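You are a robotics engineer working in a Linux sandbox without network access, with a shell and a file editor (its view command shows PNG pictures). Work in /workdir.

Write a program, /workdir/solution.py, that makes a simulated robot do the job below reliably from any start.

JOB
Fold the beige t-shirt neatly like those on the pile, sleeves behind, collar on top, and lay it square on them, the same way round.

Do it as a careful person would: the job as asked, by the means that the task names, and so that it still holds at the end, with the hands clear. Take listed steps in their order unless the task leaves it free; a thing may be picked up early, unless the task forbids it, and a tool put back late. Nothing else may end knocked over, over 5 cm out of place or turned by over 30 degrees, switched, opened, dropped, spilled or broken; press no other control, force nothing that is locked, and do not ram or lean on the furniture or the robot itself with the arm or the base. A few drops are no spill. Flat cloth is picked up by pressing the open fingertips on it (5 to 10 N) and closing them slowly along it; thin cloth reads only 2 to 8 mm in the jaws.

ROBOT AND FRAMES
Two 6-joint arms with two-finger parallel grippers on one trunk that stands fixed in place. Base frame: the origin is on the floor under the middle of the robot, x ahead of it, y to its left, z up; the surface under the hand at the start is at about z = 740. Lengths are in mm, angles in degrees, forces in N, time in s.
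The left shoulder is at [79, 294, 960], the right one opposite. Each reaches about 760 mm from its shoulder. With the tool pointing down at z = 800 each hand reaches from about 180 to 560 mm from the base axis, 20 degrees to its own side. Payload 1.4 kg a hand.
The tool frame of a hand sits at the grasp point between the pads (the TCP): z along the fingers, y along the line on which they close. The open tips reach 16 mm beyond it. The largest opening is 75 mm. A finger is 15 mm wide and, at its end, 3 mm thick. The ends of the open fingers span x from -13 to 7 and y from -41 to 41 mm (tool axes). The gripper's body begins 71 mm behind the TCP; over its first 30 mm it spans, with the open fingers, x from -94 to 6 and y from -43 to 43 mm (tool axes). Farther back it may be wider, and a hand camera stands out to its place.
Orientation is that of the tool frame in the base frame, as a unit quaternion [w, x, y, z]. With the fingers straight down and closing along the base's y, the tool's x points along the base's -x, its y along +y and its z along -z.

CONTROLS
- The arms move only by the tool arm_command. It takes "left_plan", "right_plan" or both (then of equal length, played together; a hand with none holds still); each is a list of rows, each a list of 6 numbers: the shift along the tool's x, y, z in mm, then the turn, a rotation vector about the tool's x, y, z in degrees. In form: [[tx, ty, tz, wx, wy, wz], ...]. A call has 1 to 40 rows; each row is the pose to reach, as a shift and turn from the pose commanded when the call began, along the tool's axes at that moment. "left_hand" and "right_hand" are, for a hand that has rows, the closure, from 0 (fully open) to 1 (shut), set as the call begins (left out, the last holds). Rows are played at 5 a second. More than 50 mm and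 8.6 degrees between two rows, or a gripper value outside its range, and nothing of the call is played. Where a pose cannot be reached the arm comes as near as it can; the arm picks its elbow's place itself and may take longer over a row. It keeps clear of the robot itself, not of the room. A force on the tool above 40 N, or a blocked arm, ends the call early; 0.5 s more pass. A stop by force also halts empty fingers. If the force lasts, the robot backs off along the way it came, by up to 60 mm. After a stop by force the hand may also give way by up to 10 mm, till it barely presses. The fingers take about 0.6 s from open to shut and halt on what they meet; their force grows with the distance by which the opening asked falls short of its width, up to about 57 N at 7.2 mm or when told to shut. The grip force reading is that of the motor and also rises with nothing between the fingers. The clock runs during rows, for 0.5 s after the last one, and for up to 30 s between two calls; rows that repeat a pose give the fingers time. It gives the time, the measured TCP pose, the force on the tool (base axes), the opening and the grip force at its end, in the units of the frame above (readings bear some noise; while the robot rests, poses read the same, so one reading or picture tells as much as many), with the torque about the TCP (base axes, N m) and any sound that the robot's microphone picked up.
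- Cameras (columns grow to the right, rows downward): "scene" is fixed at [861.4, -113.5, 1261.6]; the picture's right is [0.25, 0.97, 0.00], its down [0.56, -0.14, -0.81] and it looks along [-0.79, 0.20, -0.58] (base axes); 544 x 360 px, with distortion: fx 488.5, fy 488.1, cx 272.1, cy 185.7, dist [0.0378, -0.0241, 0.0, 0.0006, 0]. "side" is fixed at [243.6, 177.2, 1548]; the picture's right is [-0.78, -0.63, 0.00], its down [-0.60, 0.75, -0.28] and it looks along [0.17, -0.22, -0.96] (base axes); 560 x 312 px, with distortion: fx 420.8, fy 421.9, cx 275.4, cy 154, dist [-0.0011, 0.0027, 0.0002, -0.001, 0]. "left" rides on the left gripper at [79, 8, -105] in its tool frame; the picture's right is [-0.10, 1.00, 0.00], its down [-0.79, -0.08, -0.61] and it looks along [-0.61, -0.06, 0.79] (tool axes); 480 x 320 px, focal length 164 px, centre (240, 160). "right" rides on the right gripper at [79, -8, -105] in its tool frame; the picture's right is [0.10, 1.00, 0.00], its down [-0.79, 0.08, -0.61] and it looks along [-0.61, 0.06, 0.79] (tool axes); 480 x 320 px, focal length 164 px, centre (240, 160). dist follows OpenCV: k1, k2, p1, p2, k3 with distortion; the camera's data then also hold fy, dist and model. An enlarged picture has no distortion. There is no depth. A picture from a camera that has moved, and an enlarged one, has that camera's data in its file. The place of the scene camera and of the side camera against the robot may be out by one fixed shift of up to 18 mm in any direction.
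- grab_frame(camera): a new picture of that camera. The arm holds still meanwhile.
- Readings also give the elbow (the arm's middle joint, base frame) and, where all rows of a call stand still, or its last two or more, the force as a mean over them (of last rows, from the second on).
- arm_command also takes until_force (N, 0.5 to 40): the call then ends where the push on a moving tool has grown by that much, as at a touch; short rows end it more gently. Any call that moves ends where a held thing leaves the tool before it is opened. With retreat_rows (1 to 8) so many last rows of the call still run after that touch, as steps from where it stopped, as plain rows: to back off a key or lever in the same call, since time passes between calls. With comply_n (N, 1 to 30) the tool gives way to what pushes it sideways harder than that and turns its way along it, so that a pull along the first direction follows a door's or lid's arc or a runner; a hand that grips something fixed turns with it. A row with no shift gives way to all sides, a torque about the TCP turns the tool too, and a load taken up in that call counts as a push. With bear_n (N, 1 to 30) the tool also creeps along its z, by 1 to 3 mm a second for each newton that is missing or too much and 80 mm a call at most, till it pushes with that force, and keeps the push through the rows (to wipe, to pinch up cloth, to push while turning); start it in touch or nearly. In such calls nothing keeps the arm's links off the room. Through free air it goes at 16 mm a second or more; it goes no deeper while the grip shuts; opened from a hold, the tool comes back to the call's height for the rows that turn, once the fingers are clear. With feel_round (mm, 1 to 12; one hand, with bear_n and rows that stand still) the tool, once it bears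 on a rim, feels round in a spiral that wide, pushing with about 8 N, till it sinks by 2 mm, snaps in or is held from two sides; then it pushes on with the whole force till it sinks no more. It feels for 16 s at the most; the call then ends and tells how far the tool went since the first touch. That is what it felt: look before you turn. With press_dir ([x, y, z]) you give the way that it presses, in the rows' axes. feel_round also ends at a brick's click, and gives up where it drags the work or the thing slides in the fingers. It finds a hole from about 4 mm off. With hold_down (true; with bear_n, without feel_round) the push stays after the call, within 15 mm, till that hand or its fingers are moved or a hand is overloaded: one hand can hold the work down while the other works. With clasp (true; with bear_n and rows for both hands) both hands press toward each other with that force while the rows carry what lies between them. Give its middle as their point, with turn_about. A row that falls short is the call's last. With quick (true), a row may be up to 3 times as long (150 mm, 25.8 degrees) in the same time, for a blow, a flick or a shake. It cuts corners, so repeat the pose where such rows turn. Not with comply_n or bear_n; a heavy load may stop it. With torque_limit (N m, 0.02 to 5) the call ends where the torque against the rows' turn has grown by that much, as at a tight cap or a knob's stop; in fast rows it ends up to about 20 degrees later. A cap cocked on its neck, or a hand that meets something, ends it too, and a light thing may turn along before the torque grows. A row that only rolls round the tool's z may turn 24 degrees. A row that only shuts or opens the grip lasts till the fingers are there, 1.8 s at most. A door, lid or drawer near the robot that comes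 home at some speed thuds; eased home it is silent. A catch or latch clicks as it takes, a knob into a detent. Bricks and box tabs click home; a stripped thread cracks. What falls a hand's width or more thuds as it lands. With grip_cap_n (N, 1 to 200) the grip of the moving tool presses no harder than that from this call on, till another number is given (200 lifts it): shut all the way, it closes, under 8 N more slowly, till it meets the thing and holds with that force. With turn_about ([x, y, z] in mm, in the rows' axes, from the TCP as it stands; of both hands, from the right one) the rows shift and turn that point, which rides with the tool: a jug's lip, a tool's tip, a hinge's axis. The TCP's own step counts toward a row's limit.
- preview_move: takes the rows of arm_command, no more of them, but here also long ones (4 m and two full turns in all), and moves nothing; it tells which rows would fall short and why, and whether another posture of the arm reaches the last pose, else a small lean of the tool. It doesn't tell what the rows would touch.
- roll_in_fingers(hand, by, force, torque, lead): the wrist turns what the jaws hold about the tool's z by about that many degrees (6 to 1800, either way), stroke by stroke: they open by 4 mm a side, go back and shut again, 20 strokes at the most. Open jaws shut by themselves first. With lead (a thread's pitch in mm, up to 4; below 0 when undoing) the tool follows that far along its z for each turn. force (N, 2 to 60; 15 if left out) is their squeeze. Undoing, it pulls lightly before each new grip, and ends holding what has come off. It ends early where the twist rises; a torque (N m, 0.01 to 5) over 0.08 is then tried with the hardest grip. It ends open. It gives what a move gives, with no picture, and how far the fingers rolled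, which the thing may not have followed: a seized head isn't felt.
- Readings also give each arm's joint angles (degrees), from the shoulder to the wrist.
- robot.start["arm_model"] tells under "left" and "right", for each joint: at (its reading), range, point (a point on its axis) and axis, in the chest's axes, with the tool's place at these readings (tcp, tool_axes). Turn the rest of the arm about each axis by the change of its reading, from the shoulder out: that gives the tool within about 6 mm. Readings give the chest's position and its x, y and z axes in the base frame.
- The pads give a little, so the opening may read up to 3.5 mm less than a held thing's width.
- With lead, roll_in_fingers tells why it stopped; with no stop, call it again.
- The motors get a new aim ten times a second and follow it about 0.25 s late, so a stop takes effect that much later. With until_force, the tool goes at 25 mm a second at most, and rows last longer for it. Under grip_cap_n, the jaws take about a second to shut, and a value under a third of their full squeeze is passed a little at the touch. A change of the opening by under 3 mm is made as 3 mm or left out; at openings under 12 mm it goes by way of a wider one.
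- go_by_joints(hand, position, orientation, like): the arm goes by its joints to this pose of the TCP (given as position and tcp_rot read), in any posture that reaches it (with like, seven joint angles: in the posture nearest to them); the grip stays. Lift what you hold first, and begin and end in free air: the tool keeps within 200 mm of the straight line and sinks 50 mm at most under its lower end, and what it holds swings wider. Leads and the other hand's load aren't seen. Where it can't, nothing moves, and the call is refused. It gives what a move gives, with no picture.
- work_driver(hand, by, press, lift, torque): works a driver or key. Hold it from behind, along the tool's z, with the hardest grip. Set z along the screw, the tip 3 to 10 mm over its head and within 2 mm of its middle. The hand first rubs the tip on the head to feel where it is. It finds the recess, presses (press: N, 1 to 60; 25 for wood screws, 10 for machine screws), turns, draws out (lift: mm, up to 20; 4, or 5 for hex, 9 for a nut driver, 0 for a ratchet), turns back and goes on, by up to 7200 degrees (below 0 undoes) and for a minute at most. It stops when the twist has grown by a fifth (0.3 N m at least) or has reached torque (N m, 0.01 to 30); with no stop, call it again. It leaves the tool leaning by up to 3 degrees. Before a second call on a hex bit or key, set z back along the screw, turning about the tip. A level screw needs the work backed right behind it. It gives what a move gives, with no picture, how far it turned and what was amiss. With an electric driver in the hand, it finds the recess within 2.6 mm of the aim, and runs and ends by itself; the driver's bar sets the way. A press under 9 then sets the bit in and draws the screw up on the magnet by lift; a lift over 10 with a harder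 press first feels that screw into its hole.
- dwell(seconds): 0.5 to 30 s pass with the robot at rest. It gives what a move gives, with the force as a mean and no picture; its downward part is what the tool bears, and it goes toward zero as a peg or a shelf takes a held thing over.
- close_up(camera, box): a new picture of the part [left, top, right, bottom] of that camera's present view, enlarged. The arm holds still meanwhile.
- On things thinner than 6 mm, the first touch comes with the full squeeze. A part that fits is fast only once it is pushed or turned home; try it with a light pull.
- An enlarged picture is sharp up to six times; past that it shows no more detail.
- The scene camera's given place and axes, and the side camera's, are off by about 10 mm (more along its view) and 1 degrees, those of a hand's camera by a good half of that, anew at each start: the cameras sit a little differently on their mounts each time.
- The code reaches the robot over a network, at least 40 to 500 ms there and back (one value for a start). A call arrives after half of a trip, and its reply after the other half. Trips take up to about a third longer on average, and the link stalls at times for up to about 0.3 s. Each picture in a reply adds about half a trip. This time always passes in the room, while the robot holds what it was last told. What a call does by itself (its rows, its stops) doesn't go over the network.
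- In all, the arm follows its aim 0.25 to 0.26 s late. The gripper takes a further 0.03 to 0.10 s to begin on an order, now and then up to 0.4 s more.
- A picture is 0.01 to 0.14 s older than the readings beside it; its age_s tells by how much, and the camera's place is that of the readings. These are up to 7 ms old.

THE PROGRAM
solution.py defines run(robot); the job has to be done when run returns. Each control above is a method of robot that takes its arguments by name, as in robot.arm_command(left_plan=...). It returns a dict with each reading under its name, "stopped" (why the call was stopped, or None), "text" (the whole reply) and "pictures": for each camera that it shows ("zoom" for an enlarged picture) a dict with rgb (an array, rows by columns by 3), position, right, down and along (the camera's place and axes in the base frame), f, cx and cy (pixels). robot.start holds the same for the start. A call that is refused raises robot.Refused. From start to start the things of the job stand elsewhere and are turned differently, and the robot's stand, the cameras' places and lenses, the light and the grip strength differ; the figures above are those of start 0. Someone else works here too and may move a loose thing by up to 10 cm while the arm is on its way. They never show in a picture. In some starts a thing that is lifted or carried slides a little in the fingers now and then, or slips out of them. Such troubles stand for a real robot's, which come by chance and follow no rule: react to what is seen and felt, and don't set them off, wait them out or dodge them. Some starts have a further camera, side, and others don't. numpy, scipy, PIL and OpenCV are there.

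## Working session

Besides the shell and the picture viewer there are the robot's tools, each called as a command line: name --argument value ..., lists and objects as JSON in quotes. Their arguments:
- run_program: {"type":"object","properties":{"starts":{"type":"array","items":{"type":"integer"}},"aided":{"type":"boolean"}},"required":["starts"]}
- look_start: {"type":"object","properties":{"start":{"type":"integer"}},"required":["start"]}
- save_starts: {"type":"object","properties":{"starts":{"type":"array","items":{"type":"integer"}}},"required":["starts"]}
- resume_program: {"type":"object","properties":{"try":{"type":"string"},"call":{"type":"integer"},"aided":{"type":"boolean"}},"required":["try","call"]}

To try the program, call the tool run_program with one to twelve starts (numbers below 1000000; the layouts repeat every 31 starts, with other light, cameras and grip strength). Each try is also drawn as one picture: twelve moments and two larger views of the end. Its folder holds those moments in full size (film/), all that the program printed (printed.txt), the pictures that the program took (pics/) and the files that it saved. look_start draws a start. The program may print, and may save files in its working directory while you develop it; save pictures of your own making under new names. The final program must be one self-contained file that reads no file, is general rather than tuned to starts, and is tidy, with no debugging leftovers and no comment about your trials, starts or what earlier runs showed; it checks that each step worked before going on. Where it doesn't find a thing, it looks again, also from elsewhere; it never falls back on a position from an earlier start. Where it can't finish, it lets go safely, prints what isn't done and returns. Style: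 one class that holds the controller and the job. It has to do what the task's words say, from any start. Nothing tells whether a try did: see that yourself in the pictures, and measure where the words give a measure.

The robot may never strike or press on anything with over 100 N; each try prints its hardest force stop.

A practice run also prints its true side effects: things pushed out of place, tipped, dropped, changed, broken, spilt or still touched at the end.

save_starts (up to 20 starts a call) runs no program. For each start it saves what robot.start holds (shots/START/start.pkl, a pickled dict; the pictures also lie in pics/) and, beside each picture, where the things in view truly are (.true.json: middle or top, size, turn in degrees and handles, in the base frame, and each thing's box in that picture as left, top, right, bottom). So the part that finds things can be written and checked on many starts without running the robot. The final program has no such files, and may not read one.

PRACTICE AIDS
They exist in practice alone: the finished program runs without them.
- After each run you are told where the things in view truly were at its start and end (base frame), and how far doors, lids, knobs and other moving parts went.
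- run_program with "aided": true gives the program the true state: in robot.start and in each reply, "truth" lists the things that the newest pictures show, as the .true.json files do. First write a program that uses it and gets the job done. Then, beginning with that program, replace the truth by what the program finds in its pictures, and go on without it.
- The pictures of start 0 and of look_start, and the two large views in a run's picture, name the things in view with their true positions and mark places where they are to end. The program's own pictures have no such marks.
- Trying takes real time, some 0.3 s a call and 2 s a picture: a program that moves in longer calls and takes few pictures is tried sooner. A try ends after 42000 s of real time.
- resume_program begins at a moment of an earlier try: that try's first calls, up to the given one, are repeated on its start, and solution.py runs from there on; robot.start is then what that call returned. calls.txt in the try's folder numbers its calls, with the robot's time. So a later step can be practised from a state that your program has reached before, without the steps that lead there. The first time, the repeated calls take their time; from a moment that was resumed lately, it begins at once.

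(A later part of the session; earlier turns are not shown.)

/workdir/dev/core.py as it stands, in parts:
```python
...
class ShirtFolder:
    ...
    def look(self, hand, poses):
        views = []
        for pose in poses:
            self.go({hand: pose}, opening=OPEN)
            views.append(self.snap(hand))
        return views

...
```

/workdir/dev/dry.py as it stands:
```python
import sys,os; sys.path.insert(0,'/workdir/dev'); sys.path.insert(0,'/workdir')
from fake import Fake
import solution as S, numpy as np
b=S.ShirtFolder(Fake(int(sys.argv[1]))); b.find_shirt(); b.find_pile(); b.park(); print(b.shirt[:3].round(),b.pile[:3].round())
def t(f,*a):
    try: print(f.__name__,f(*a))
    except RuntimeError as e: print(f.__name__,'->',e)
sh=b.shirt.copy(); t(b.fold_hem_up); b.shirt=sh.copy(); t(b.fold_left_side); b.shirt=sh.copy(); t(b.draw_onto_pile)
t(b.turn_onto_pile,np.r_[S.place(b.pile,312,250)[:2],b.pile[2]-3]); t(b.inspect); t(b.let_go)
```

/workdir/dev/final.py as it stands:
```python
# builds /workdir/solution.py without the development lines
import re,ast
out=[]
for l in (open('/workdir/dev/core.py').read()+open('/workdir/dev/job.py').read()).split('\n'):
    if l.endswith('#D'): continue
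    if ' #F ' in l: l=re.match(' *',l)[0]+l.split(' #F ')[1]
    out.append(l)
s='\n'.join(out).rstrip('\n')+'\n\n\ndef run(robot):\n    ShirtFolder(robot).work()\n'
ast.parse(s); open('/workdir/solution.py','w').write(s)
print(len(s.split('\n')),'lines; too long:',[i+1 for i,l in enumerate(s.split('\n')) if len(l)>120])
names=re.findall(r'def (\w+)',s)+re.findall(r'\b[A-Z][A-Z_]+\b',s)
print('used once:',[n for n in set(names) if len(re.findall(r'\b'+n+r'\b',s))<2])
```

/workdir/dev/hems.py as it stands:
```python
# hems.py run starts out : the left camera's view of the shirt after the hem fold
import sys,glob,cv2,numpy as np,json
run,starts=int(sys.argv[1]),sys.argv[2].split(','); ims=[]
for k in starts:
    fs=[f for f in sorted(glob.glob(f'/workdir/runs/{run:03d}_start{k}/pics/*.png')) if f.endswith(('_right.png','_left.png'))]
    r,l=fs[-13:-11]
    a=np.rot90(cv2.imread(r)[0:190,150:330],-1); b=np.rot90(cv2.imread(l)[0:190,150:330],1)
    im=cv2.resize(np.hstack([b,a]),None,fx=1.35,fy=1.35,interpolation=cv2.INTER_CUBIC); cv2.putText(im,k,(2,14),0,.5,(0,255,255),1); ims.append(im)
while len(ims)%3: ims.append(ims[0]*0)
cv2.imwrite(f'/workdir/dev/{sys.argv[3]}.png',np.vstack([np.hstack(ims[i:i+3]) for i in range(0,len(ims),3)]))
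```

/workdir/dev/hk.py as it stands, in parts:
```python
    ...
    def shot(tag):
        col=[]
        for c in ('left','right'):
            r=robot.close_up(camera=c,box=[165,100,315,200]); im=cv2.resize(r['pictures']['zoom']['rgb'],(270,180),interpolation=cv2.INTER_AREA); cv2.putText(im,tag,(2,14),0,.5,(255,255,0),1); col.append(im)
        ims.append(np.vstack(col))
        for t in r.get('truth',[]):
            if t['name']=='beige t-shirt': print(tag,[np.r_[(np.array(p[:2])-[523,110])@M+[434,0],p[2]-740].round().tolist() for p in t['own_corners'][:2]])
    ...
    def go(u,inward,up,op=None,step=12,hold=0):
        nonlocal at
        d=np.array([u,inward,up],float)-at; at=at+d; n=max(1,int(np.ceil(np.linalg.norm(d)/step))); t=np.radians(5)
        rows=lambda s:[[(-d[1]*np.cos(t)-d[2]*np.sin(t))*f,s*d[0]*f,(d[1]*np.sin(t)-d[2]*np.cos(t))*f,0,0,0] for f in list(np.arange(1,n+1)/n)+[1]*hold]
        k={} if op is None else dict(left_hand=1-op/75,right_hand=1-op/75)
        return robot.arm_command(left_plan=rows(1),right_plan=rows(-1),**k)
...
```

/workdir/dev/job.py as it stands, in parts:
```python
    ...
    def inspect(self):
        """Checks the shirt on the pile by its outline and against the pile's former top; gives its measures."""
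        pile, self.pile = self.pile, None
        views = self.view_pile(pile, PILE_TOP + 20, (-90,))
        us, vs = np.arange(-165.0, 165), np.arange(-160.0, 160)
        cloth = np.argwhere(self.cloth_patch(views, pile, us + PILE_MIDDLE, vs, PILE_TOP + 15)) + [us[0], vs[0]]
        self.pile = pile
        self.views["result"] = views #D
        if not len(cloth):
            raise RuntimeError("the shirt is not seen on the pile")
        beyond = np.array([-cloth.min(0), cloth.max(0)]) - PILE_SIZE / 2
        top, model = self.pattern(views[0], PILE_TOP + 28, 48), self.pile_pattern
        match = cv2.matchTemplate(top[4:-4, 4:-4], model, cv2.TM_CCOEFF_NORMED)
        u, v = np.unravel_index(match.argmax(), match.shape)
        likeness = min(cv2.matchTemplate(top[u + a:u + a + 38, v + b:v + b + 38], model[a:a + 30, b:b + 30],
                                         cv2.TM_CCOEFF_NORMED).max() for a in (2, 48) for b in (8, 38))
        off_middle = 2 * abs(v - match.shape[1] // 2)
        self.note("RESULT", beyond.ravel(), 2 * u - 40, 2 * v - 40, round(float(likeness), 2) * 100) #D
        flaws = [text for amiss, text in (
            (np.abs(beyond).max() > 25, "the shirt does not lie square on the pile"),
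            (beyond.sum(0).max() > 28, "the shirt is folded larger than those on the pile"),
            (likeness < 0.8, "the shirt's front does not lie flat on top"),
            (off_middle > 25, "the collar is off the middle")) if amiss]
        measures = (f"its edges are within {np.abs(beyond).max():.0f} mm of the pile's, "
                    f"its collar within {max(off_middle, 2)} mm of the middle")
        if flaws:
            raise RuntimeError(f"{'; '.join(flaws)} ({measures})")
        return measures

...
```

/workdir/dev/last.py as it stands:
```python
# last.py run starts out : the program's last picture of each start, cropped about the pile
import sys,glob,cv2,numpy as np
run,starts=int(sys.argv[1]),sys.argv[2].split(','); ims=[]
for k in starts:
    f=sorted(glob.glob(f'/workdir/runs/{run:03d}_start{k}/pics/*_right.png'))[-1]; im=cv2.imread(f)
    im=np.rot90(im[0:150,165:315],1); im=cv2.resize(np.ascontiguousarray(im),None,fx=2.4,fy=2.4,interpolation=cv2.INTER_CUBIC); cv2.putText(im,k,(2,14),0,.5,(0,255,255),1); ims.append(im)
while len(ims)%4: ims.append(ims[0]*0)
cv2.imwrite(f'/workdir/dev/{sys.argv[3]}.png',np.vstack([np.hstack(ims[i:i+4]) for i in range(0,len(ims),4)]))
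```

View /workdir/dev/a.png

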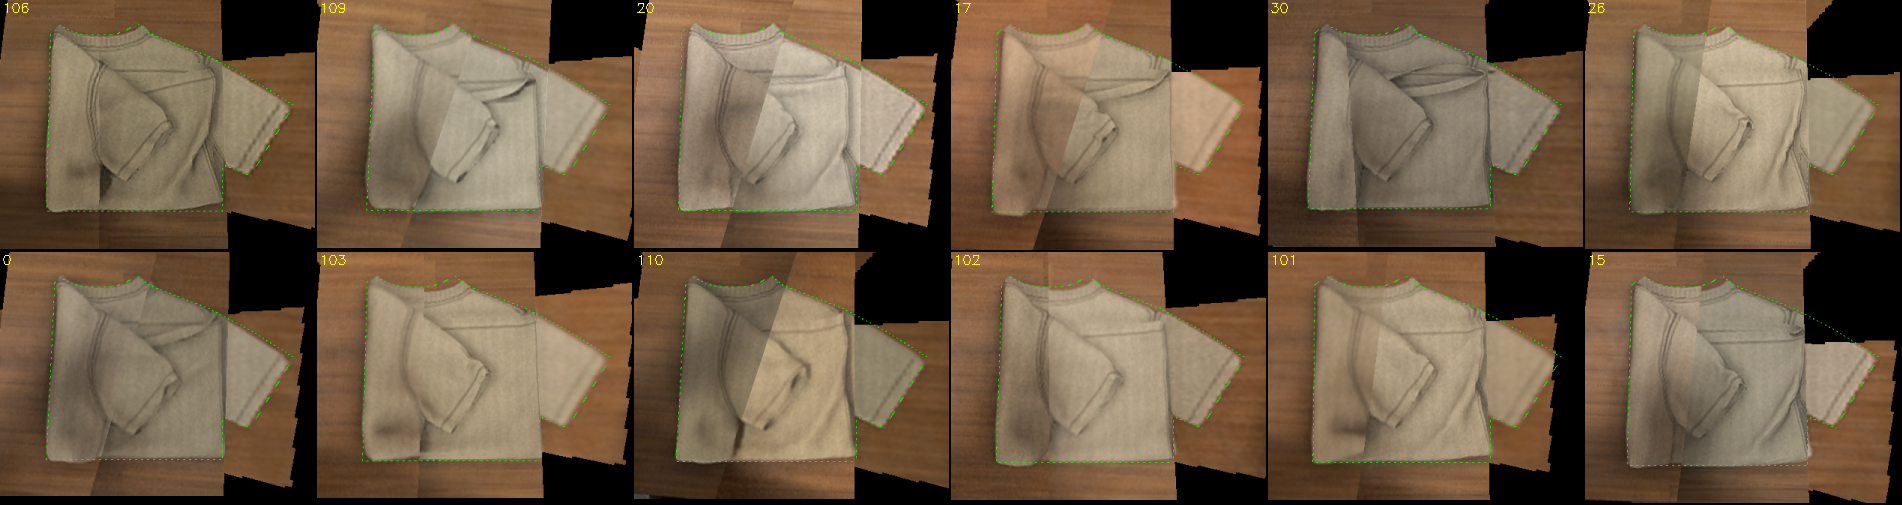

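```bash
cd /workdir; python3 - <<'E'
p='dev/job.py'; s=open(p).read()
s=s.replace('''(np.abs(beyond).max() > 25, "the shirt does not lie square on the pile"),''','''(np.abs(beyond).max() > 20, "the shirt lies off the pile's edges or part of it sticks out"),''')
open(p,'w').write(s)
E
python3 dev/final.py; python3 dev/dry.py 3 2>&1 | tail -5; diff dev/sol_037.py solution.py
```

```text
972 lines; too long: []
used once: ['run', 'INTER_CUBIC', '__init__', 'INTER_LINEAR']
fold_left_side -> the left side could not be folded in
draw_onto_pile [405.5  96.3  11.5]
turn_onto_pile None
inspect -> the shirt lies off the pile's edges or part of it sticks out; the shirt's front does not lie flat on top (its edges are within 26 mm of the pile's, its collar within 8 mm of the middle)
let_go None
708,709c708,712
<     def release(self, hands, onward, opening, stroke):
<         """Lets go, strokes the pinched edge flat in the onward direction and lifts the hands off."""
---
>     def release(self, hands, onward, opening, stroke, inward=0):
>         """Lets go, strokes the pinched edge flat in the onward direction and lifts the hands off.
> 
>         Rising inward slackens a corner whose opening has caught on a fingertip, so that it drops.
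>         """
712,713c715,716
<         def moved(width, ahead, rise):
<             return {h: (tip + ahead * onward + (rise + abs(axes[2, 1]) * width / 2) * Z, axes)
---
>         def moved(width, ahead, rise, aside=0):
>             return {h: (tip + ahead * onward - aside * axes[:, 0] + (rise + abs(axes[2, 1]) * width / 2) * Z, axes)
717c720,721
<         self.go(moved(opening, stroke + 12, 90), step=30)
---
>         stops = moved(opening, stroke + 6, 45, inward), moved(opening, stroke + 12, 90, inward)
>         self.follow({h: [stop[h] for stop in stops] for h in hands}, step=30)
830c834
<         self.release(HANDS, heading(self.shirt[2]), 40, 40)
---
>         self.release(HANDS, heading(self.shirt[2]), 40, 40, inward=26)
927c931
<             (np.abs(beyond).max() > 25, "the shirt does not lie square on the pile"),
---
>             (np.abs(beyond).max() > 20, "the shirt lies off the pile's edges or part of it sticks out"),
```

run_program --starts '[124,125,126,127,128,129,130,131,132,133,134,135]'

```text
start 124: the program ran to its end; ended at 291 s after 146 calls; force stops 0; side effects: none; picture: runs/045_start124/film.png
truly, at the start (base frame, mm): beige t-shirt middle [494.0, 53.0, 742.0], its own corners (two of the hem, then the upper outer ends) [[315.0, -168.0, 742.0], [227.0, 153.0, 742.0], [538.0, 327.0, 743.0], [671.0, -160.0, 743.0]], the middle of its top edge [690.0, 107.0, 742.0], 100% lying open; water pan middle [230.0, 458.0, 772.0], turned -75.0 degrees; folded beige t-shirt middle [522.0, -326.0, 771.0], turned -80.0 degrees; side handle middle [444.0, 470.0, 762.0], turned -75.0 degrees; folded beige t-shirt middle [523.0, -318.0, 750.0], turned -83.0 degrees; lid knob middle [343.0, 499.0, 757.0], turned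 -75.0 degrees; handle rest middle [438.0, 494.0, 750.0], turned -75.0 degrees; side handle middle [431.0, 518.0, 762.0], turned -75.0 degrees
truly, at the end (base frame, mm): beige t-shirt middle [507.0, -331.0, 793.0], its own corners (two of the hem, then the upper outer ends) [[591.0, -275.0, 785.0], [582.0, -365.0, 797.0], [513.0, -274.0, 790.0], [556.0, -371.0, 783.0]], the middle of its top edge [627.0, -309.0, 783.0], 29% lying open; water pan middle [230.0, 458.0, 772.0], turned -75.0 degrees; lid knob middle [343.0, 499.0, 757.0], turned -75.0 degrees; side handle middle [431.0, 518.0, 762.0], turned -75.0 degrees; fire door middle [148.0, 594.0, 784.0], turned -75.0 degrees; handle rest middle [438.0, 494.0, 750.0], turned -75.0 degrees; smoker lid middle [349.0, 646.0, 775.0], turned -75.0 degrees; folded beige t-shirt middle [522.0, -326.0, 771.0], turned -80.0 degrees; folded beige t-shirt middle [523.0, -318.0, 750.0], turned -83.0 degrees; parts stand middle [123.0, 678.0, 763.0], turned -75.0 degrees
Done: the shirt lies folded on the pile; its edges are within 8 mm of the pile's, its collar within 2 mm of the middle.

start 125: the program ran to its end; ended at 249 s after 145 calls; force stops 0; side effects: none; picture: runs/045_start125/film.png
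truly, at the start (base frame, mm): beige t-shirt middle [494.0, 124.0, 742.0], its own corners (two of the hem, then the upper outer ends) [[315.0, -98.0, 742.0], [227.0, 224.0, 742.0], [538.0, 398.0, 743.0], [671.0, -89.0, 743.0]], the middle of its top edge [690.0, 178.0, 742.0], 100% lying open; side handle middle [444.0, 541.0, 762.0], turned -75.0 degrees; water pan middle [230.0, 529.0, 772.0], turned -75.0 degrees; folded beige t-shirt middle [508.0, -275.0, 771.0], turned -81.0 degrees; lid knob middle [343.0, 570.0, 757.0], turned -75.0 degrees; folded beige t-shirt middle [509.0, -267.0, 750.0], turned -84.0 degrees; handle rest middle [438.0, 565.0, 750.0], turned -75.0 degrees; side handle middle [431.0, 589.0, 762.0], turned -75.0 degrees
truly, at the end (base frame, mm): beige t-shirt middle [485.0, -263.0, 795.0], its own corners (two of the hem, then the upper outer ends) [[549.0, -242.0, 796.0], [552.0, -310.0, 798.0], [495.0, -206.0, 793.0], [525.0, -325.0, 782.0]], the middle of its top edge [607.0, -246.0, 783.0], 27% lying open; water pan middle [230.0, 529.0, 772.0], turned -75.0 degrees; side handle middle [431.0, 589.0, 762.0], turned -75.0 degrees; folded beige t-shirt middle [508.0, -275.0, 771.0], turned -81.0 degrees; folded beige t-shirt middle [509.0, -267.0, 750.0], turned -84.0 degrees
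Done: the shirt lies folded on the pile; its edges are within 12 mm of the pile's, its collar within 18 mm of the middle.

start 126: the program ran to its end; ended at 302 s after 142 calls; force stops 0; side effects: none; picture: runs/045_start126/film.png
truly, at the start (base frame, mm): beige t-shirt middle [494.0, 53.0, 742.0], its own corners (two of the hem, then the upper outer ends) [[315.0, -168.0, 742.0], [227.0, 153.0, 742.0], [538.0, 327.0, 743.0], [671.0, -160.0, 743.0]], the middle of its top edge [690.0, 107.0, 742.0], 100% lying open; water pan middle [230.0, 458.0, 772.0], turned -75.0 degrees; side handle middle [444.0, 470.0, 762.0], turned -75.0 degrees; lid knob middle [343.0, 499.0, 757.0], turned -75.0 degrees; handle rest middle [438.0, 494.0, 750.0], turned -75.0 degrees; side handle middle [431.0, 518.0, 762.0], turned -75.0 degrees; folded beige t-shirt middle [543.0, -331.0, 771.0], turned -96.0 degrees; folded beige t-shirt middle [546.0, -327.0, 750.0], turned -99.0 degrees
truly, at the end (base frame, mm): beige t-shirt middle [525.0, -323.0, 794.0], its own corners (two of the hem, then the upper outer ends) [[598.0, -312.0, 794.0], [576.0, -385.0, 792.0], [550.0, -279.0, 791.0], [550.0, -374.0, 790.0]], the middle of its top edge [641.0, -337.0, 783.0], 29% lying open; water pan middle [230.0, 458.0, 772.0], turned -75.0 degrees; lid knob middle [343.0, 499.0, 757.0], turned -75.0 degrees; fire door middle [148.0, 594.0, 784.0], turned -75.0 degrees; side handle middle [444.0, 470.0, 762.0], turned -75.0 degrees; handle rest middle [438.0, 494.0, 750.0], turned -75.0 degrees; smoker lid middle [349.0, 646.0, 775.0], turned -75.0 degrees; folded beige t-shirt middle [543.0, -331.0, 771.0], turned -96.0 degrees; folded beige t-shirt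 middle [546.0, -327.0, 750.0], turned -99.0 degrees; parts stand middle [123.0, 678.0, 763.0], turned -75.0 degrees
Done: the shirt lies folded on the pile; its edges are within 8 mm of the pile's, its collar within 8 mm of the middle.

start 127: the program ran to its end; ended at 257 s after 148 calls; force stops 0; side effects: none; picture: runs/045_start127/film.png
truly, at the start (base frame, mm): beige t-shirt middle [459.0, 89.0, 742.0], its own corners (two of the hem, then the upper outer ends) [[279.0, -133.0, 742.0], [191.0, 188.0, 742.0], [503.0, 363.0, 743.0], [636.0, -124.0, 743.0]], the middle of its top edge [654.0, 142.0, 742.0], 100% lying open; folded beige t-shirt middle [482.0, -295.0, 771.0], turned -81.0 degrees; folded beige t-shirt middle [482.0, -288.0, 750.0], turned -83.0 degrees; water pan middle [194.0, 493.0, 772.0], turned -75.0 degrees; side handle middle [409.0, 505.0, 762.0], turned -75.0 degrees; lid knob middle [307.0, 535.0, 757.0], turned -75.0 degrees
truly, at the end (base frame, mm): beige t-shirt middle [463.0, -295.0, 794.0], its own corners (two of the hem, then the upper outer ends) [[538.0, -250.0, 794.0], [527.0, -342.0, 802.0], [462.0, -251.0, 796.0], [511.0, -336.0, 782.0]], the middle of its top edge [585.0, -274.0, 783.0], 30% lying open; water pan middle [194.0, 493.0, 772.0], turned -75.0 degrees; lid knob middle [307.0, 535.0, 757.0], turned -75.0 degrees; side handle middle [409.0, 505.0, 762.0], turned -75.0 degrees; side handle middle [396.0, 554.0, 762.0], turned -75.0 degrees; handle rest middle [402.0, 530.0, 750.0], turned -75.0 degrees; fire door middle [112.0, 629.0, 784.0], turned -75.0 degrees; folded beige t-shirt middle [482.0, -295.0, 771.0], turned -81.0 degrees; folded beige t-shirt middle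 [482.0, -288.0, 750.0], turned -83.0 degrees; parts stand middle [88.0, 713.0, 763.0], turned -75.0 degrees
Done: the shirt lies folded on the pile; its edges are within 6 mm of the pile's, its collar within 8 mm of the middle.

start 128: the program ran to its end; ended at 305 s after 148 calls; force stops 0; side effects: none; picture: runs/045_start128/film.png
truly, at the start (base frame, mm): beige t-shirt middle [459.0, -53.0, 742.0], its own corners (two of the hem, then the upper outer ends) [[279.0, -274.0, 742.0], [191.0, 47.0, 742.0], [503.0, 221.0, 743.0], [636.0, -266.0, 743.0]], the middle of its top edge [654.0, 1.0, 742.0], 100% lying open; folded beige t-shirt middle [515.0, -498.0, 771.0], turned -94.0 degrees; folded beige t-shirt middle [518.0, -493.0, 750.0], turned -96.0 degrees; side handle middle [409.0, 364.0, 762.0], turned -75.0 degrees; water pan middle [194.0, 352.0, 772.0], turned -75.0 degrees; lid knob middle [307.0, 393.0, 757.0], turned -75.0 degrees; handle rest middle [402.0, 388.0, 750.0], turned -75.0 degrees; side handle middle [396.0, 412.0, 762.0], turned -75.0 degrees
truly, at the end (base frame, mm): beige t-shirt middle [502.0, -493.0, 794.0], its own corners (two of the hem, then the upper outer ends) [[596.0, -465.0, 783.0], [539.0, -560.0, 796.0], [516.0, -440.0, 799.0], [541.0, -542.0, 782.0]], the middle of its top edge [620.0, -509.0, 783.0], 28% lying open; lid knob middle [307.0, 393.0, 757.0], turned -75.0 degrees; water pan middle [194.0, 352.0, 772.0], turned -75.0 degrees; side handle middle [396.0, 412.0, 762.0], turned -75.0 degrees; smoker lid middle [314.0, 540.0, 775.0], turned -75.0 degrees; side handle middle [409.0, 364.0, 762.0], turned -75.0 degrees; fire door middle [112.0, 488.0, 784.0], turned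 -75.0 degrees; handle rest middle [402.0, 388.0, 750.0], turned -75.0 degrees; parts stand middle [88.0, 572.0, 763.0], turned -75.0 degrees; folded beige t-shirt middle [515.0, -498.0, 771.0], turned -94.0 degrees; folded beige t-shirt middle [518.0, -493.0, 750.0], turned -96.0 degrees; leaflet middle [606.0, 605.0, 873.0], turned -75.0 degrees
Done: the shirt lies folded on the pile; its edges are within 4 mm of the pile's, its collar within 2 mm of the middle.

start 129: the program ran to its end; ended at 254 s after 148 calls; force stops 0; side effects: none; picture: runs/045_start129/film.png
truly, at the start (base frame, mm): beige t-shirt middle [459.0, -53.0, 742.0], its own corners (two of the hem, then the upper outer ends) [[279.0, -274.0, 742.0], [191.0, 47.0, 742.0], [503.0, 221.0, 743.0], [636.0, -266.0, 743.0]], the middle of its top edge [654.0, 1.0, 742.0], 100% lying open; side handle middle [409.0, 364.0, 762.0], turned -75.0 degrees; water pan middle [194.0, 352.0, 772.0], turned -75.0 degrees; lid knob middle [307.0, 393.0, 757.0], turned -75.0 degrees; handle rest middle [402.0, 388.0, 750.0], turned -75.0 degrees; side handle middle [396.0, 412.0, 762.0], turned -75.0 degrees; folded beige t-shirt middle [478.0, -476.0, 771.0], turned -73.0 degrees; folded beige t-shirt middle [478.0, -466.0, 750.0], turned -76.0 degrees
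truly, at the end (base frame, mm): beige t-shirt middle [467.0, -476.0, 793.0], its own corners (two of the hem, then the upper outer ends) [[535.0, -423.0, 786.0], [551.0, -509.0, 794.0], [468.0, -420.0, 799.0], [511.0, -507.0, 782.0]], the middle of its top edge [587.0, -444.0, 783.0], 29% lying open; lid knob middle [307.0, 393.0, 757.0], turned -75.0 degrees; water pan middle [194.0, 352.0, 772.0], turned -75.0 degrees; smoker lid middle [314.0, 540.0, 775.0], turned -75.0 degrees; side handle middle [396.0, 412.0, 762.0], turned -75.0 degrees; fire door middle [112.0, 488.0, 784.0], turned -75.0 degrees; side handle middle [409.0, 364.0, 762.0], turned -75.0 degrees; handle rest middle [402.0, 388.0, 750.0], turned -75.0 degrees; folded beige t-shirt middle [478.0, -476.0, 771.0], turned -73.0 degrees; folded beige t-shirt middle [478.0, -466.0, 750.0], turned -76.0 degrees; parts stand middle [88.0, 572.0, 763.0], turned -75.0 degrees; leaflet middle [606.0, 605.0, 873.0], turned -75.0 degrees
Done: the shirt lies folded on the pile; its edges are within 6 mm of the pile's, its collar within 2 mm of the middle.

start 130: the program ran to its end; ended at 242 s after 148 calls; force stops 0; side effects: none; picture: runs/045_start130/film.png
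truly, at the start (base frame, mm): beige t-shirt middle [459.0, 160.0, 742.0], its own corners (two of the hem, then the upper outer ends) [[279.0, -62.0, 742.0], [191.0, 259.0, 742.0], [503.0, 433.0, 743.0], [636.0, -54.0, 743.0]], the middle of its top edge [654.0, 213.0, 742.0], 100% lying open; side handle middle [409.0, 576.0, 762.0], turned -75.0 degrees; water pan middle [194.0, 564.0, 772.0], turned -75.0 degrees; lid knob middle [307.0, 605.0, 757.0], turned -75.0 degrees; handle rest middle [402.0, 600.0, 750.0], turned -75.0 degrees; folded beige t-shirt middle [487.0, -283.0, 771.0], turned -88.0 degrees; side handle middle [396.0, 624.0, 762.0], turned -75.0 degrees; folded beige t-shirt middle [489.0, -277.0, 750.0], turned -90.0 degrees
truly, at the end (base frame, mm): beige t-shirt middle [469.0, -286.0, 796.0], its own corners (two of the hem, then the upper outer ends) [[495.0, -250.0, 787.0], [531.0, -335.0, 804.0], [479.0, -243.0, 796.0], [506.0, -335.0, 782.0]], the middle of its top edge [579.0, -289.0, 783.0], 28% lying open; water pan middle [194.0, 564.0, 772.0], turned -75.0 degrees; folded beige t-shirt middle [487.0, -283.0, 771.0], turned -88.0 degrees; folded beige t-shirt middle [489.0, -277.0, 750.0], turned -90.0 degrees
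Done: the shirt lies folded on the pile; its edges are within 12 mm of the pile's, its collar within 2 mm of the middle.

start 131: the program ran to its end; ended at 268 s after 152 calls; force stops 0; side effects: none; picture: runs/045_start131/film.png
truly, at the start (base frame, mm): beige t-shirt middle [459.0, -53.0, 742.0], its own corners (two of the hem, then the upper outer ends) [[279.0, -274.0, 742.0], [191.0, 47.0, 742.0], [503.0, 221.0, 743.0], [636.0, -266.0, 743.0]], the middle of its top edge [654.0, 1.0, 742.0], 100% lying open; folded beige t-shirt middle [482.0, -474.0, 771.0], turned -79.0 degrees; water pan middle [194.0, 352.0, 772.0], turned -75.0 degrees; folded beige t-shirt middle [482.0, -466.0, 750.0], turned -81.0 degrees; side handle middle [409.0, 364.0, 762.0], turned -75.0 degrees; lid knob middle [307.0, 393.0, 757.0], turned -75.0 degrees; handle rest middle [402.0, 388.0, 750.0], turned -75.0 degrees; side handle middle [396.0, 412.0, 762.0], turned -75.0 degrees
truly, at the end (base frame, mm): beige t-shirt middle [467.0, -464.0, 794.0], its own corners (two of the hem, then the upper outer ends) [[516.0, -422.0, 787.0], [532.0, -502.0, 797.0], [479.0, -411.0, 795.0], [509.0, -499.0, 782.0]], the middle of its top edge [583.0, -447.0, 783.0], 29% lying open; water pan middle [194.0, 352.0, 772.0], turned -75.0 degrees; smoker lid middle [314.0, 540.0, 775.0], turned -75.0 degrees; side handle middle [396.0, 412.0, 762.0], turned -75.0 degrees; side handle middle [409.0, 364.0, 762.0], turned -75.0 degrees; handle rest middle [402.0, 388.0, 750.0], turned -75.0 degrees; folded beige t-shirt middle [482.0, -474.0, 771.0], turned -79.0 degrees; folded beige t-shirt middle [482.0, -466.0, 750.0], turned -81.0 degrees; fire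 bowl middle [238.0, 753.0, 790.0], turned -75.0 degrees; leaflet middle [606.0, 605.0, 873.0], turned -75.0 degrees
Done: the shirt lies folded on the pile; its edges are within 10 mm of the pile's, its collar within 8 mm of the middle.

start 132: the program ran to its end; ended at 256 s after 147 calls; force stops 0; side effects: none; picture: runs/045_start132/film.png
truly, at the start (base frame, mm): beige t-shirt middle [459.0, 18.0, 742.0], its own corners (two of the hem, then the upper outer ends) [[279.0, -204.0, 742.0], [191.0, 118.0, 742.0], [503.0, 292.0, 743.0], [636.0, -195.0, 743.0]], the middle of its top edge [654.0, 72.0, 742.0], 100% lying open; water pan middle [194.0, 423.0, 772.0], turned -75.0 degrees; side handle middle [409.0, 435.0, 762.0], turned -75.0 degrees; lid knob middle [307.0, 464.0, 757.0], turned -75.0 degrees; handle rest middle [402.0, 459.0, 750.0], turned -75.0 degrees; side handle middle [396.0, 483.0, 762.0], turned -75.0 degrees
truly, at the end (base frame, mm): beige t-shirt middle [452.0, -384.0, 793.0], its own corners (two of the hem, then the upper outer ends) [[522.0, -349.0, 787.0], [519.0, -427.0, 792.0], [466.0, -323.0, 791.0], [499.0, -426.0, 782.0]], the middle of its top edge [575.0, -374.0, 783.0], 29% lying open; water pan middle [194.0, 423.0, 772.0], turned -75.0 degrees; lid knob middle [307.0, 464.0, 757.0], turned -75.0 degrees; side handle middle [409.0, 435.0, 762.0], turned -75.0 degrees; side handle middle [396.0, 483.0, 762.0], turned -75.0 degrees; handle rest middle [402.0, 459.0, 750.0], turned -75.0 degrees; smoker lid middle [314.0, 611.0, 775.0], turned -75.0 degrees; folded beige t-shirt middle [471.0, -392.0, 771.0], turned -81.0 degrees; folded beige t-shirt middle [471.0, -384.0, 750.0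], turned -84.0 degrees
Done: the shirt lies folded on the pile; its edges are within 10 mm of the pile's, its collar within 4 mm of the middle.

start 133: the program ran to its end; ended at 258 s after 148 calls; force stops 0; side effects: none; picture: runs/045_start133/film.png
truly, at the start (base frame, mm): beige t-shirt middle [459.0, 18.0, 742.0], its own corners (two of the hem, then the upper outer ends) [[279.0, -204.0, 742.0], [191.0, 118.0, 742.0], [503.0, 292.0, 743.0], [636.0, -195.0, 743.0]], the middle of its top edge [654.0, 72.0, 742.0], 100% lying open; folded beige t-shirt middle [471.0, -390.0, 771.0], turned -86.0 degrees; folded beige t-shirt middle [473.0, -384.0, 750.0], turned -89.0 degrees; water pan middle [194.0, 423.0, 772.0], turned -75.0 degrees; side handle middle [409.0, 435.0, 762.0], turned -75.0 degrees; lid knob middle [307.0, 464.0, 757.0], turned -75.0 degrees; handle rest middle [402.0, 459.0, 750.0], turned -75.0 degrees; side handle middle [396.0, 483.0, 762.0], turned -75.0 degrees
truly, at the end (base frame, mm): beige t-shirt middle [454.0, -386.0, 794.0], its own corners (two of the hem, then the upper outer ends) [[540.0, -362.0, 785.0], [496.0, -435.0, 808.0], [459.0, -325.0, 792.0], [486.0, -436.0, 786.0]], the middle of its top edge [579.0, -368.0, 783.0], 28% lying open; lid knob middle [307.0, 464.0, 757.0], turned -75.0 degrees; water pan middle [194.0, 423.0, 772.0], turned -75.0 degrees; side handle middle [409.0, 435.0, 762.0], turned -75.0 degrees; side handle middle [396.0, 483.0, 762.0], turned -75.0 degrees; handle rest middle [402.0, 459.0, 750.0], turned -75.0 degrees; smoker lid middle [314.0, 611.0, 775.0], turned -75.0 degrees; fire door middle [112.0, 558.0, 784.0], turned -75.0 degrees; folded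 beige t-shirt middle [471.0, -390.0, 771.0], turned -86.0 degrees; folded beige t-shirt middle [473.0, -384.0, 750.0], turned -89.0 degrees; parts stand middle [88.0, 642.0, 763.0], turned -75.0 degrees; leaflet middle [606.0, 675.0, 873.0], turned -75.0 degrees
Done: the shirt lies folded on the pile; its edges are within 10 mm of the pile's, its collar within 10 mm of the middle.

start 134: the program ran to its end; ended at 267 s after 148 calls; force stops 0; side effects: none; picture: runs/045_start134/film.png
truly, at the start (base frame, mm): beige t-shirt middle [459.0, 18.0, 742.0], its own corners (two of the hem, then the upper outer ends) [[279.0, -204.0, 742.0], [191.0, 118.0, 742.0], [503.0, 292.0, 743.0], [636.0, -195.0, 743.0]], the middle of its top edge [654.0, 72.0, 742.0], 100% lying open; folded beige t-shirt middle [463.0, -370.0, 771.0], turned -83.0 degrees; folded beige t-shirt middle [464.0, -362.0, 750.0], turned -85.0 degrees; side handle middle [409.0, 435.0, 762.0], turned -75.0 degrees; water pan middle [194.0, 423.0, 772.0], turned -75.0 degrees; lid knob middle [307.0, 464.0, 757.0], turned -75.0 degrees; handle rest middle [402.0, 459.0, 750.0], turned -75.0 degrees; side handle middle [396.0, 483.0, 762.0], turned -75.0 degrees
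truly, at the end (base frame, mm): beige t-shirt middle [451.0, -378.0, 794.0], its own corners (two of the hem, then the upper outer ends) [[534.0, -341.0, 783.0], [526.0, -427.0, 792.0], [466.0, -327.0, 792.0], [488.0, -414.0, 784.0]], the middle of its top edge [571.0, -364.0, 783.0], 30% lying open; lid knob middle [307.0, 464.0, 757.0], turned -75.0 degrees; water pan middle [194.0, 423.0, 772.0], turned -75.0 degrees; side handle middle [409.0, 435.0, 762.0], turned -75.0 degrees; side handle middle [396.0, 483.0, 762.0], turned -75.0 degrees; handle rest middle [402.0, 459.0, 750.0], turned -75.0 degrees; smoker lid middle [314.0, 611.0, 775.0], turned -75.0 degrees; folded beige t-shirt middle [463.0, -370.0, 771.0], turned -83.0 degrees; folded beige t-shirt middle [464.0, -362.0, 750.0], turned -85.0 degrees; parts stand middle [88.0, 642.0, 763.0], turned -75.0 degrees
Done: the shirt lies folded on the pile; its edges are within 8 mm of the pile's, its collar within 8 mm of the middle.

start 135: the program ran to its end; ended at 271 s after 146 calls; force stops 0; side effects: none; picture: runs/045_start135/film.png
truly, at the start (base frame, mm): beige t-shirt middle [494.0, 53.0, 742.0], its own corners (two of the hem, then the upper outer ends) [[315.0, -168.0, 742.0], [227.0, 153.0, 742.0], [538.0, 327.0, 743.0], [671.0, -160.0, 743.0]], the middle of its top edge [690.0, 107.0, 742.0], 100% lying open; water pan middle [230.0, 458.0, 772.0], turned -75.0 degrees; side handle middle [444.0, 470.0, 762.0], turned -75.0 degrees; lid knob middle [343.0, 499.0, 757.0], turned -75.0 degrees; folded beige t-shirt middle [499.0, -330.0, 771.0], turned -71.0 degrees; folded beige t-shirt middle [498.0, -320.0, 750.0], turned -73.0 degrees; handle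 rest middle [438.0, 494.0, 750.0], turned -75.0 degrees; side handle middle [431.0, 518.0, 762.0], turned -75.0 degrees; fire door middle [148.0, 594.0, 784.0], turned -75.0 degrees
truly, at the end (base frame, mm): beige t-shirt middle [481.0, -327.0, 794.0], its own corners (two of the hem, then the upper outer ends) [[559.0, -276.0, 785.0], [562.0, -360.0, 795.0], [485.0, -266.0, 791.0], [535.0, -368.0, 783.0]], the middle of its top edge [598.0, -293.0, 783.0], 28% lying open; water pan middle [230.0, 458.0, 772.0], turned -75.0 degrees; lid knob middle [343.0, 499.0, 757.0], turned -75.0 degrees; side handle middle [444.0, 470.0, 762.0], turned -75.0 degrees; fire door middle [148.0, 594.0, 784.0], turned -75.0 degrees; side handle middle [431.0, 518.0, 762.0], turned -75.0 degrees; handle rest middle [438.0, 494.0, 750.0], turned -75.0 degrees; smoker lid middle [349.0, 646.0, 775.0], turned -75.0 degrees; folded beige t-shirt middle [499.0, -330.0, 771.0], turned -71.0 degrees; folded beige t-shirt middle [498.0, -320.0, 750.0], turned -73.0 degrees; parts stand middle [123.0, 678.0, 763.0], turned -75.0 degrees
Done: the shirt lies folded on the pile; its edges are within 10 mm of the pile's, its collar within 8 mm of the middle.
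```

```bash
cd /workdir; cp solution.py dev/sol_045.py; sed -i 's/im\[0:150,165:315\]/im[0:150,160:330]/; s/fx=2.4,fy=2.4/fx=2.2,fy=2.2/' dev/last.py; python3 dev/last.py 45 124,125,126,127,128,129,130,131,132,133,134,135 a; python3 dev/hems.py 45 124,125,126,127,128,129,130,131,132,133,134,135 b
```

```text
(no output)
```

View /workdir/dev/a.png

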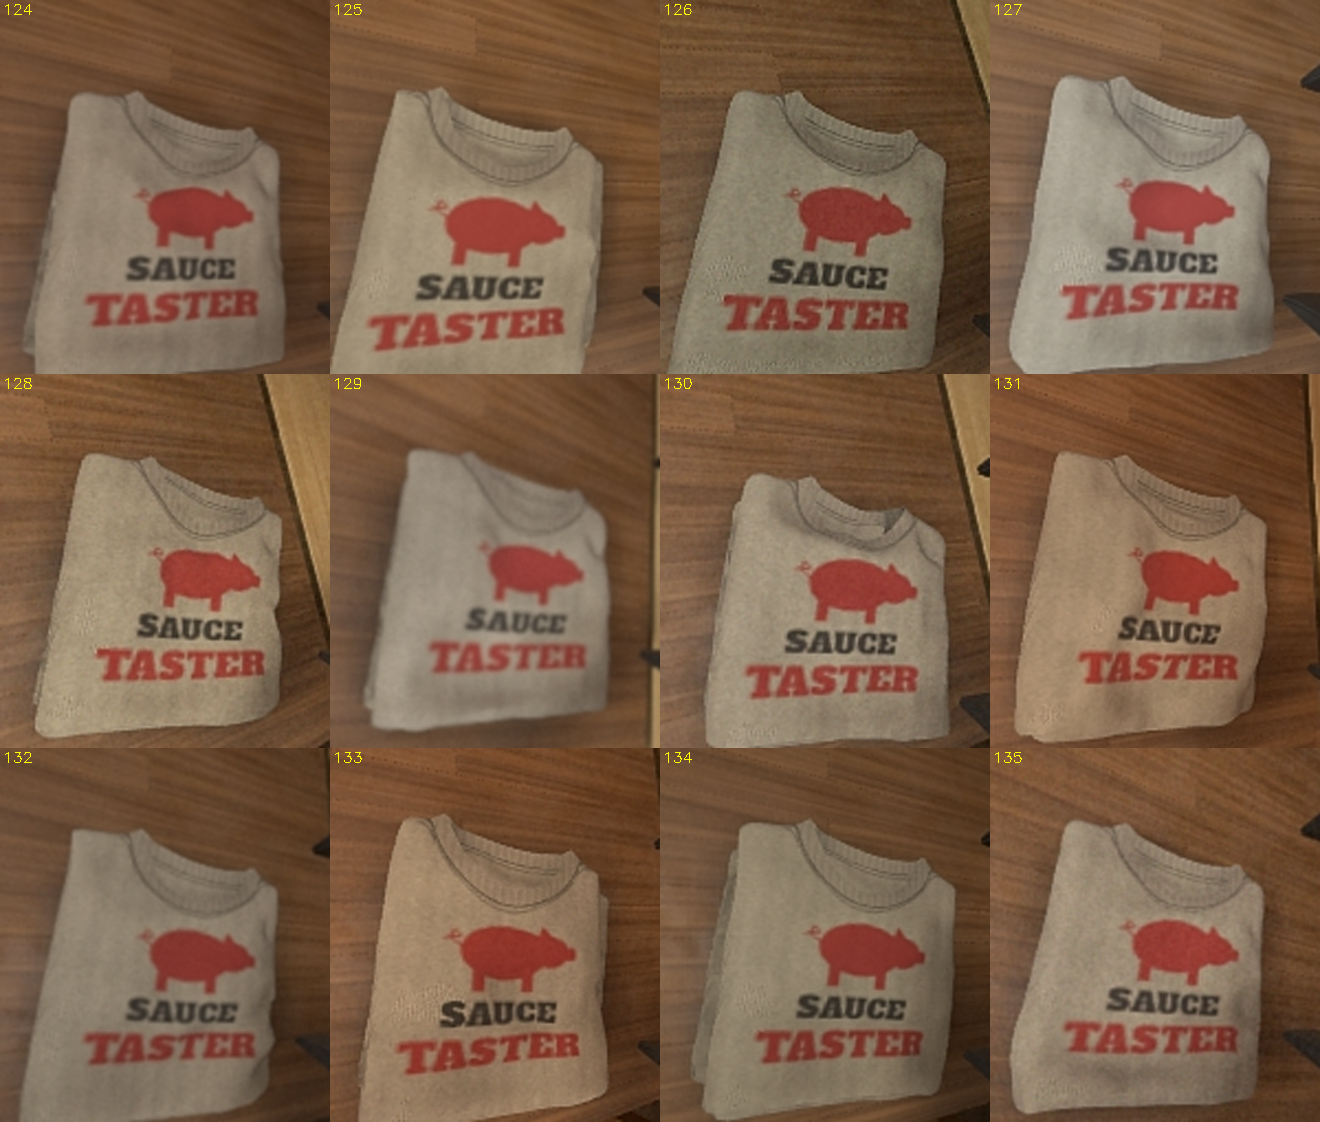

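View /workdir/dev/b.png

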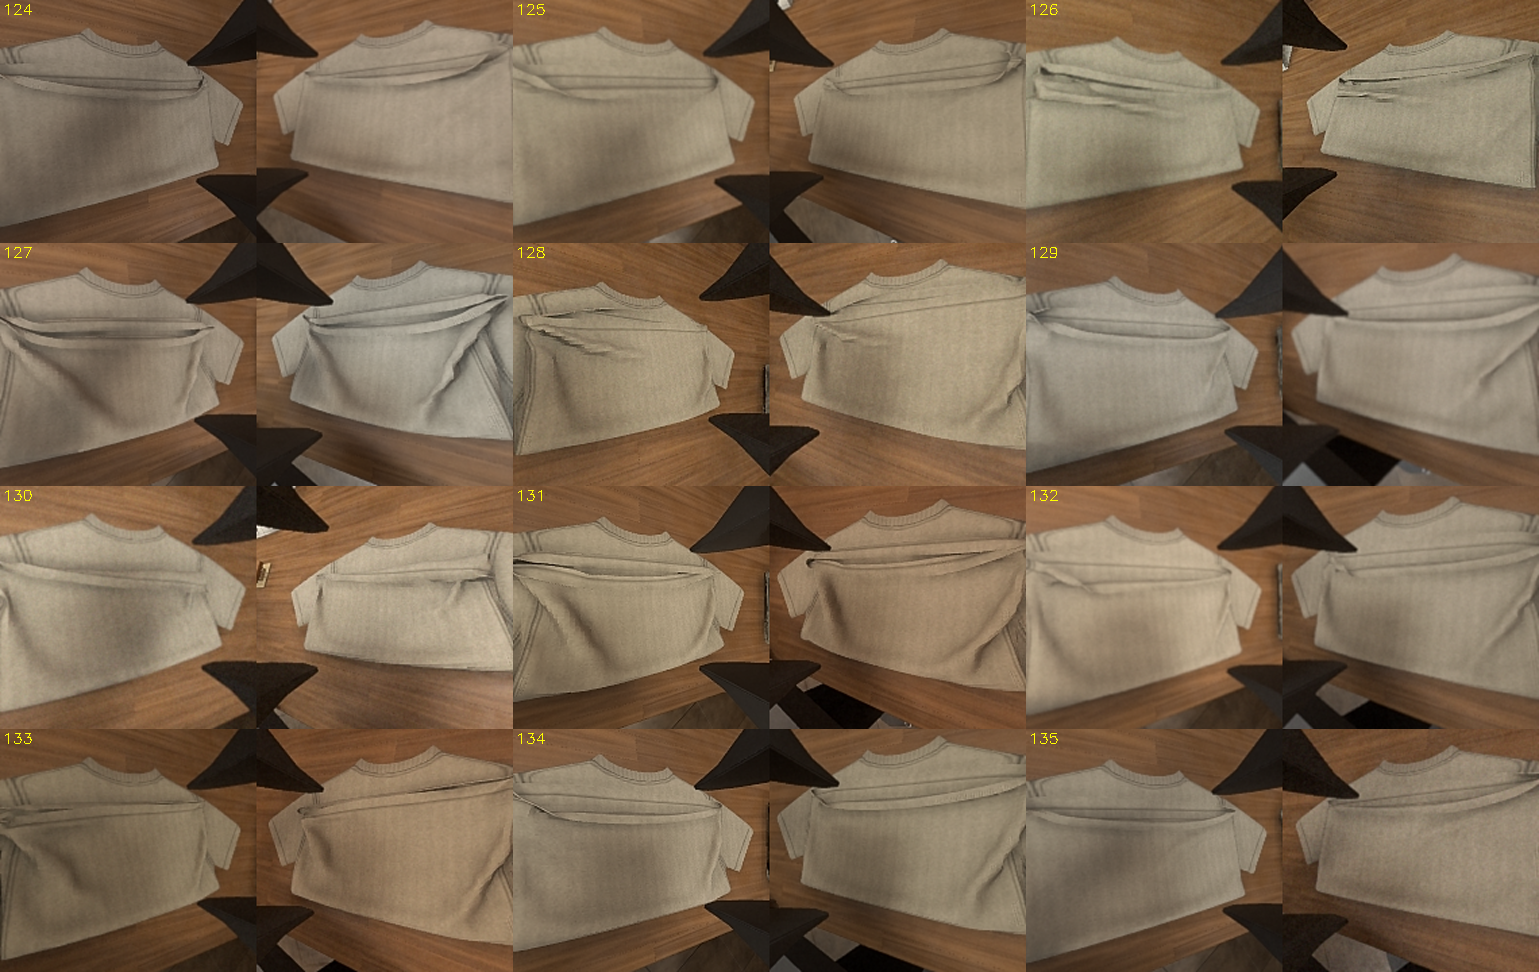

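```bash
cd /workdir; cat > solution.py <<E
$(cat dev/hk.py)
STEPS='''go(0,0,0,16,hold=1); go(40,0,0,40); go(49,0,67,step=30); shot('up67'); go(52,30,90,step=30); shot('slack'); go(52,-30,150,75,step=44); shot('away')'''
E
```

```text
(no output)
```

resume_program --try "037_start113" --call 85 --aided true

```text
start 113: the program ran to its end; ended at 155 s after 11 calls; force stops 0; side effects: none; picture: runs/046_start113/film.png
truly, at the start (base frame, mm): beige t-shirt middle [459.0, 89.0, 742.0], its own corners (two of the hem, then the upper outer ends) [[279.0, -133.0, 742.0], [191.0, 188.0, 742.0], [503.0, 363.0, 743.0], [636.0, -124.0, 743.0]], the middle of its top edge [654.0, 142.0, 742.0], 100% lying open; folded beige t-shirt middle [496.0, -330.0, 771.0], turned -82.0 degrees; folded beige t-shirt middle [497.0, -322.0, 750.0], turned -85.0 degrees; side handle middle [409.0, 505.0, 762.0], turned -75.0 degrees; water pan middle [194.0, 493.0, 772.0], turned -75.0 degrees; lid knob middle [307.0, 535.0, 757.0], turned -75.0 degrees; handle rest middle [402.0, 530.0, 750.0], turned -75.0 degrees; side handle middle [396.0, 554.0, 762.0], turned -75.0 degrees
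truly, at the end (base frame, mm): beige t-shirt middle [404.0, 79.0, 745.0], its own corners (two of the hem, then the upper outer ends) [[501.0, -55.0, 766.0], [409.0, 251.0, 764.0], [374.0, 328.0, 742.0], [505.0, -156.0, 742.0]], the middle of its top edge [523.0, 110.0, 742.0], 61% lying open; side handle middle [409.0, 505.0, 762.0], turned -75.0 degrees; folded beige t-shirt middle [496.0, -330.0, 771.0], turned -82.0 degrees; handle rest middle [402.0, 530.0, 750.0], turned -75.0 degrees; folded beige t-shirt middle [497.0, -322.0, 750.0], turned -85.0 degrees; side handle middle [396.0, 554.0, 762.0], turned -75.0 degrees; lid knob middle [307.0, 535.0, 757.0], turned -75.0 degrees; water pan middle [194.0, 493.0, 772.0], turned -75.0 degrees; smoker lid middle [314.0, 682.0, 775.0], turned -75.0 degrees
2.9 2.6
up67 [[369.0, -153.0, 26.0], [361.0, 166.0, 24.0]]
slack [[369.0, -153.0, 26.0], [361.0, 166.0, 24.0]]
away [[369.0, -153.0, 26.0], [361.0, 166.0, 24.0]]
```

```bash
cd /workdir; cp $(ls -d runs/*_start113 | tail -1)/look.png dev/a1.png; cat > solution.py <<E
$(cat dev/hk.py)
STEPS='''go(0,0,0,16,hold=1); go(40,0,0,40); shot('stroked'); go(54,0,26,step=30); go(54,0,67,step=30); shot('up67'); go(54,30,90,step=30); shot('slack'); go(54,-30,150,75,step=44); shot('away')'''
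E
```

```text
(no output)
```

resume_program --try "037_start113" --call 85 --aided true

```text
start 113: the program ran to its end; ended at 157 s after 14 calls; force stops 0; side effects: none; picture: runs/047_start113/film.png
truly, at the start (base frame, mm): beige t-shirt middle [459.0, 89.0, 742.0], its own corners (two of the hem, then the upper outer ends) [[279.0, -133.0, 742.0], [191.0, 188.0, 742.0], [503.0, 363.0, 743.0], [636.0, -124.0, 743.0]], the middle of its top edge [654.0, 142.0, 742.0], 100% lying open; folded beige t-shirt middle [496.0, -330.0, 771.0], turned -82.0 degrees; folded beige t-shirt middle [497.0, -322.0, 750.0], turned -85.0 degrees; side handle middle [409.0, 505.0, 762.0], turned -75.0 degrees; water pan middle [194.0, 493.0, 772.0], turned -75.0 degrees; lid knob middle [307.0, 535.0, 757.0], turned -75.0 degrees; handle rest middle [402.0, 530.0, 750.0], turned -75.0 degrees; side handle middle [396.0, 554.0, 762.0], turned -75.0 degrees
truly, at the end (base frame, mm): beige t-shirt middle [404.0, 80.0, 745.0], its own corners (two of the hem, then the upper outer ends) [[518.0, -31.0, 772.0], [438.0, 257.0, 758.0], [374.0, 328.0, 742.0], [505.0, -156.0, 742.0]], the middle of its top edge [523.0, 110.0, 742.0], 61% lying open; side handle middle [409.0, 505.0, 762.0], turned -75.0 degrees; folded beige t-shirt middle [496.0, -330.0, 771.0], turned -82.0 degrees; folded beige t-shirt middle [497.0, -322.0, 750.0], turned -85.0 degrees; handle rest middle [402.0, 530.0, 750.0], turned -75.0 degrees; side handle middle [396.0, 554.0, 762.0], turned -75.0 degrees; lid knob middle [307.0, 535.0, 757.0], turned -75.0 degrees; water pan middle [194.0, 493.0, 772.0], turned -75.0 degrees; smoker lid middle [314.0, 682.0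, 775.0], turned -75.0 degrees
2.9 2.6
stroked [[368.0, -153.0, 26.0], [362.0, 166.0, 15.0]]
up67 [[391.0, -135.0, 33.0], [369.0, 171.0, 74.0]]
slack [[392.0, -135.0, 32.0], [391.0, 164.0, 18.0]]
away [[392.0, -135.0, 32.0], [391.0, 164.0, 18.0]]
```

```bash
cd /workdir; cp dev/sol_045.py solution.py; python3 -c "
import cv2,numpy as np,glob
cv2.imwrite('dev/a.png',np.hstack([cv2.imread('dev/a1.png'),cv2.imread(sorted(glob.glob('runs/*_start113'))[-1]+'/look.png')]))"
```

```text
(no output)
```

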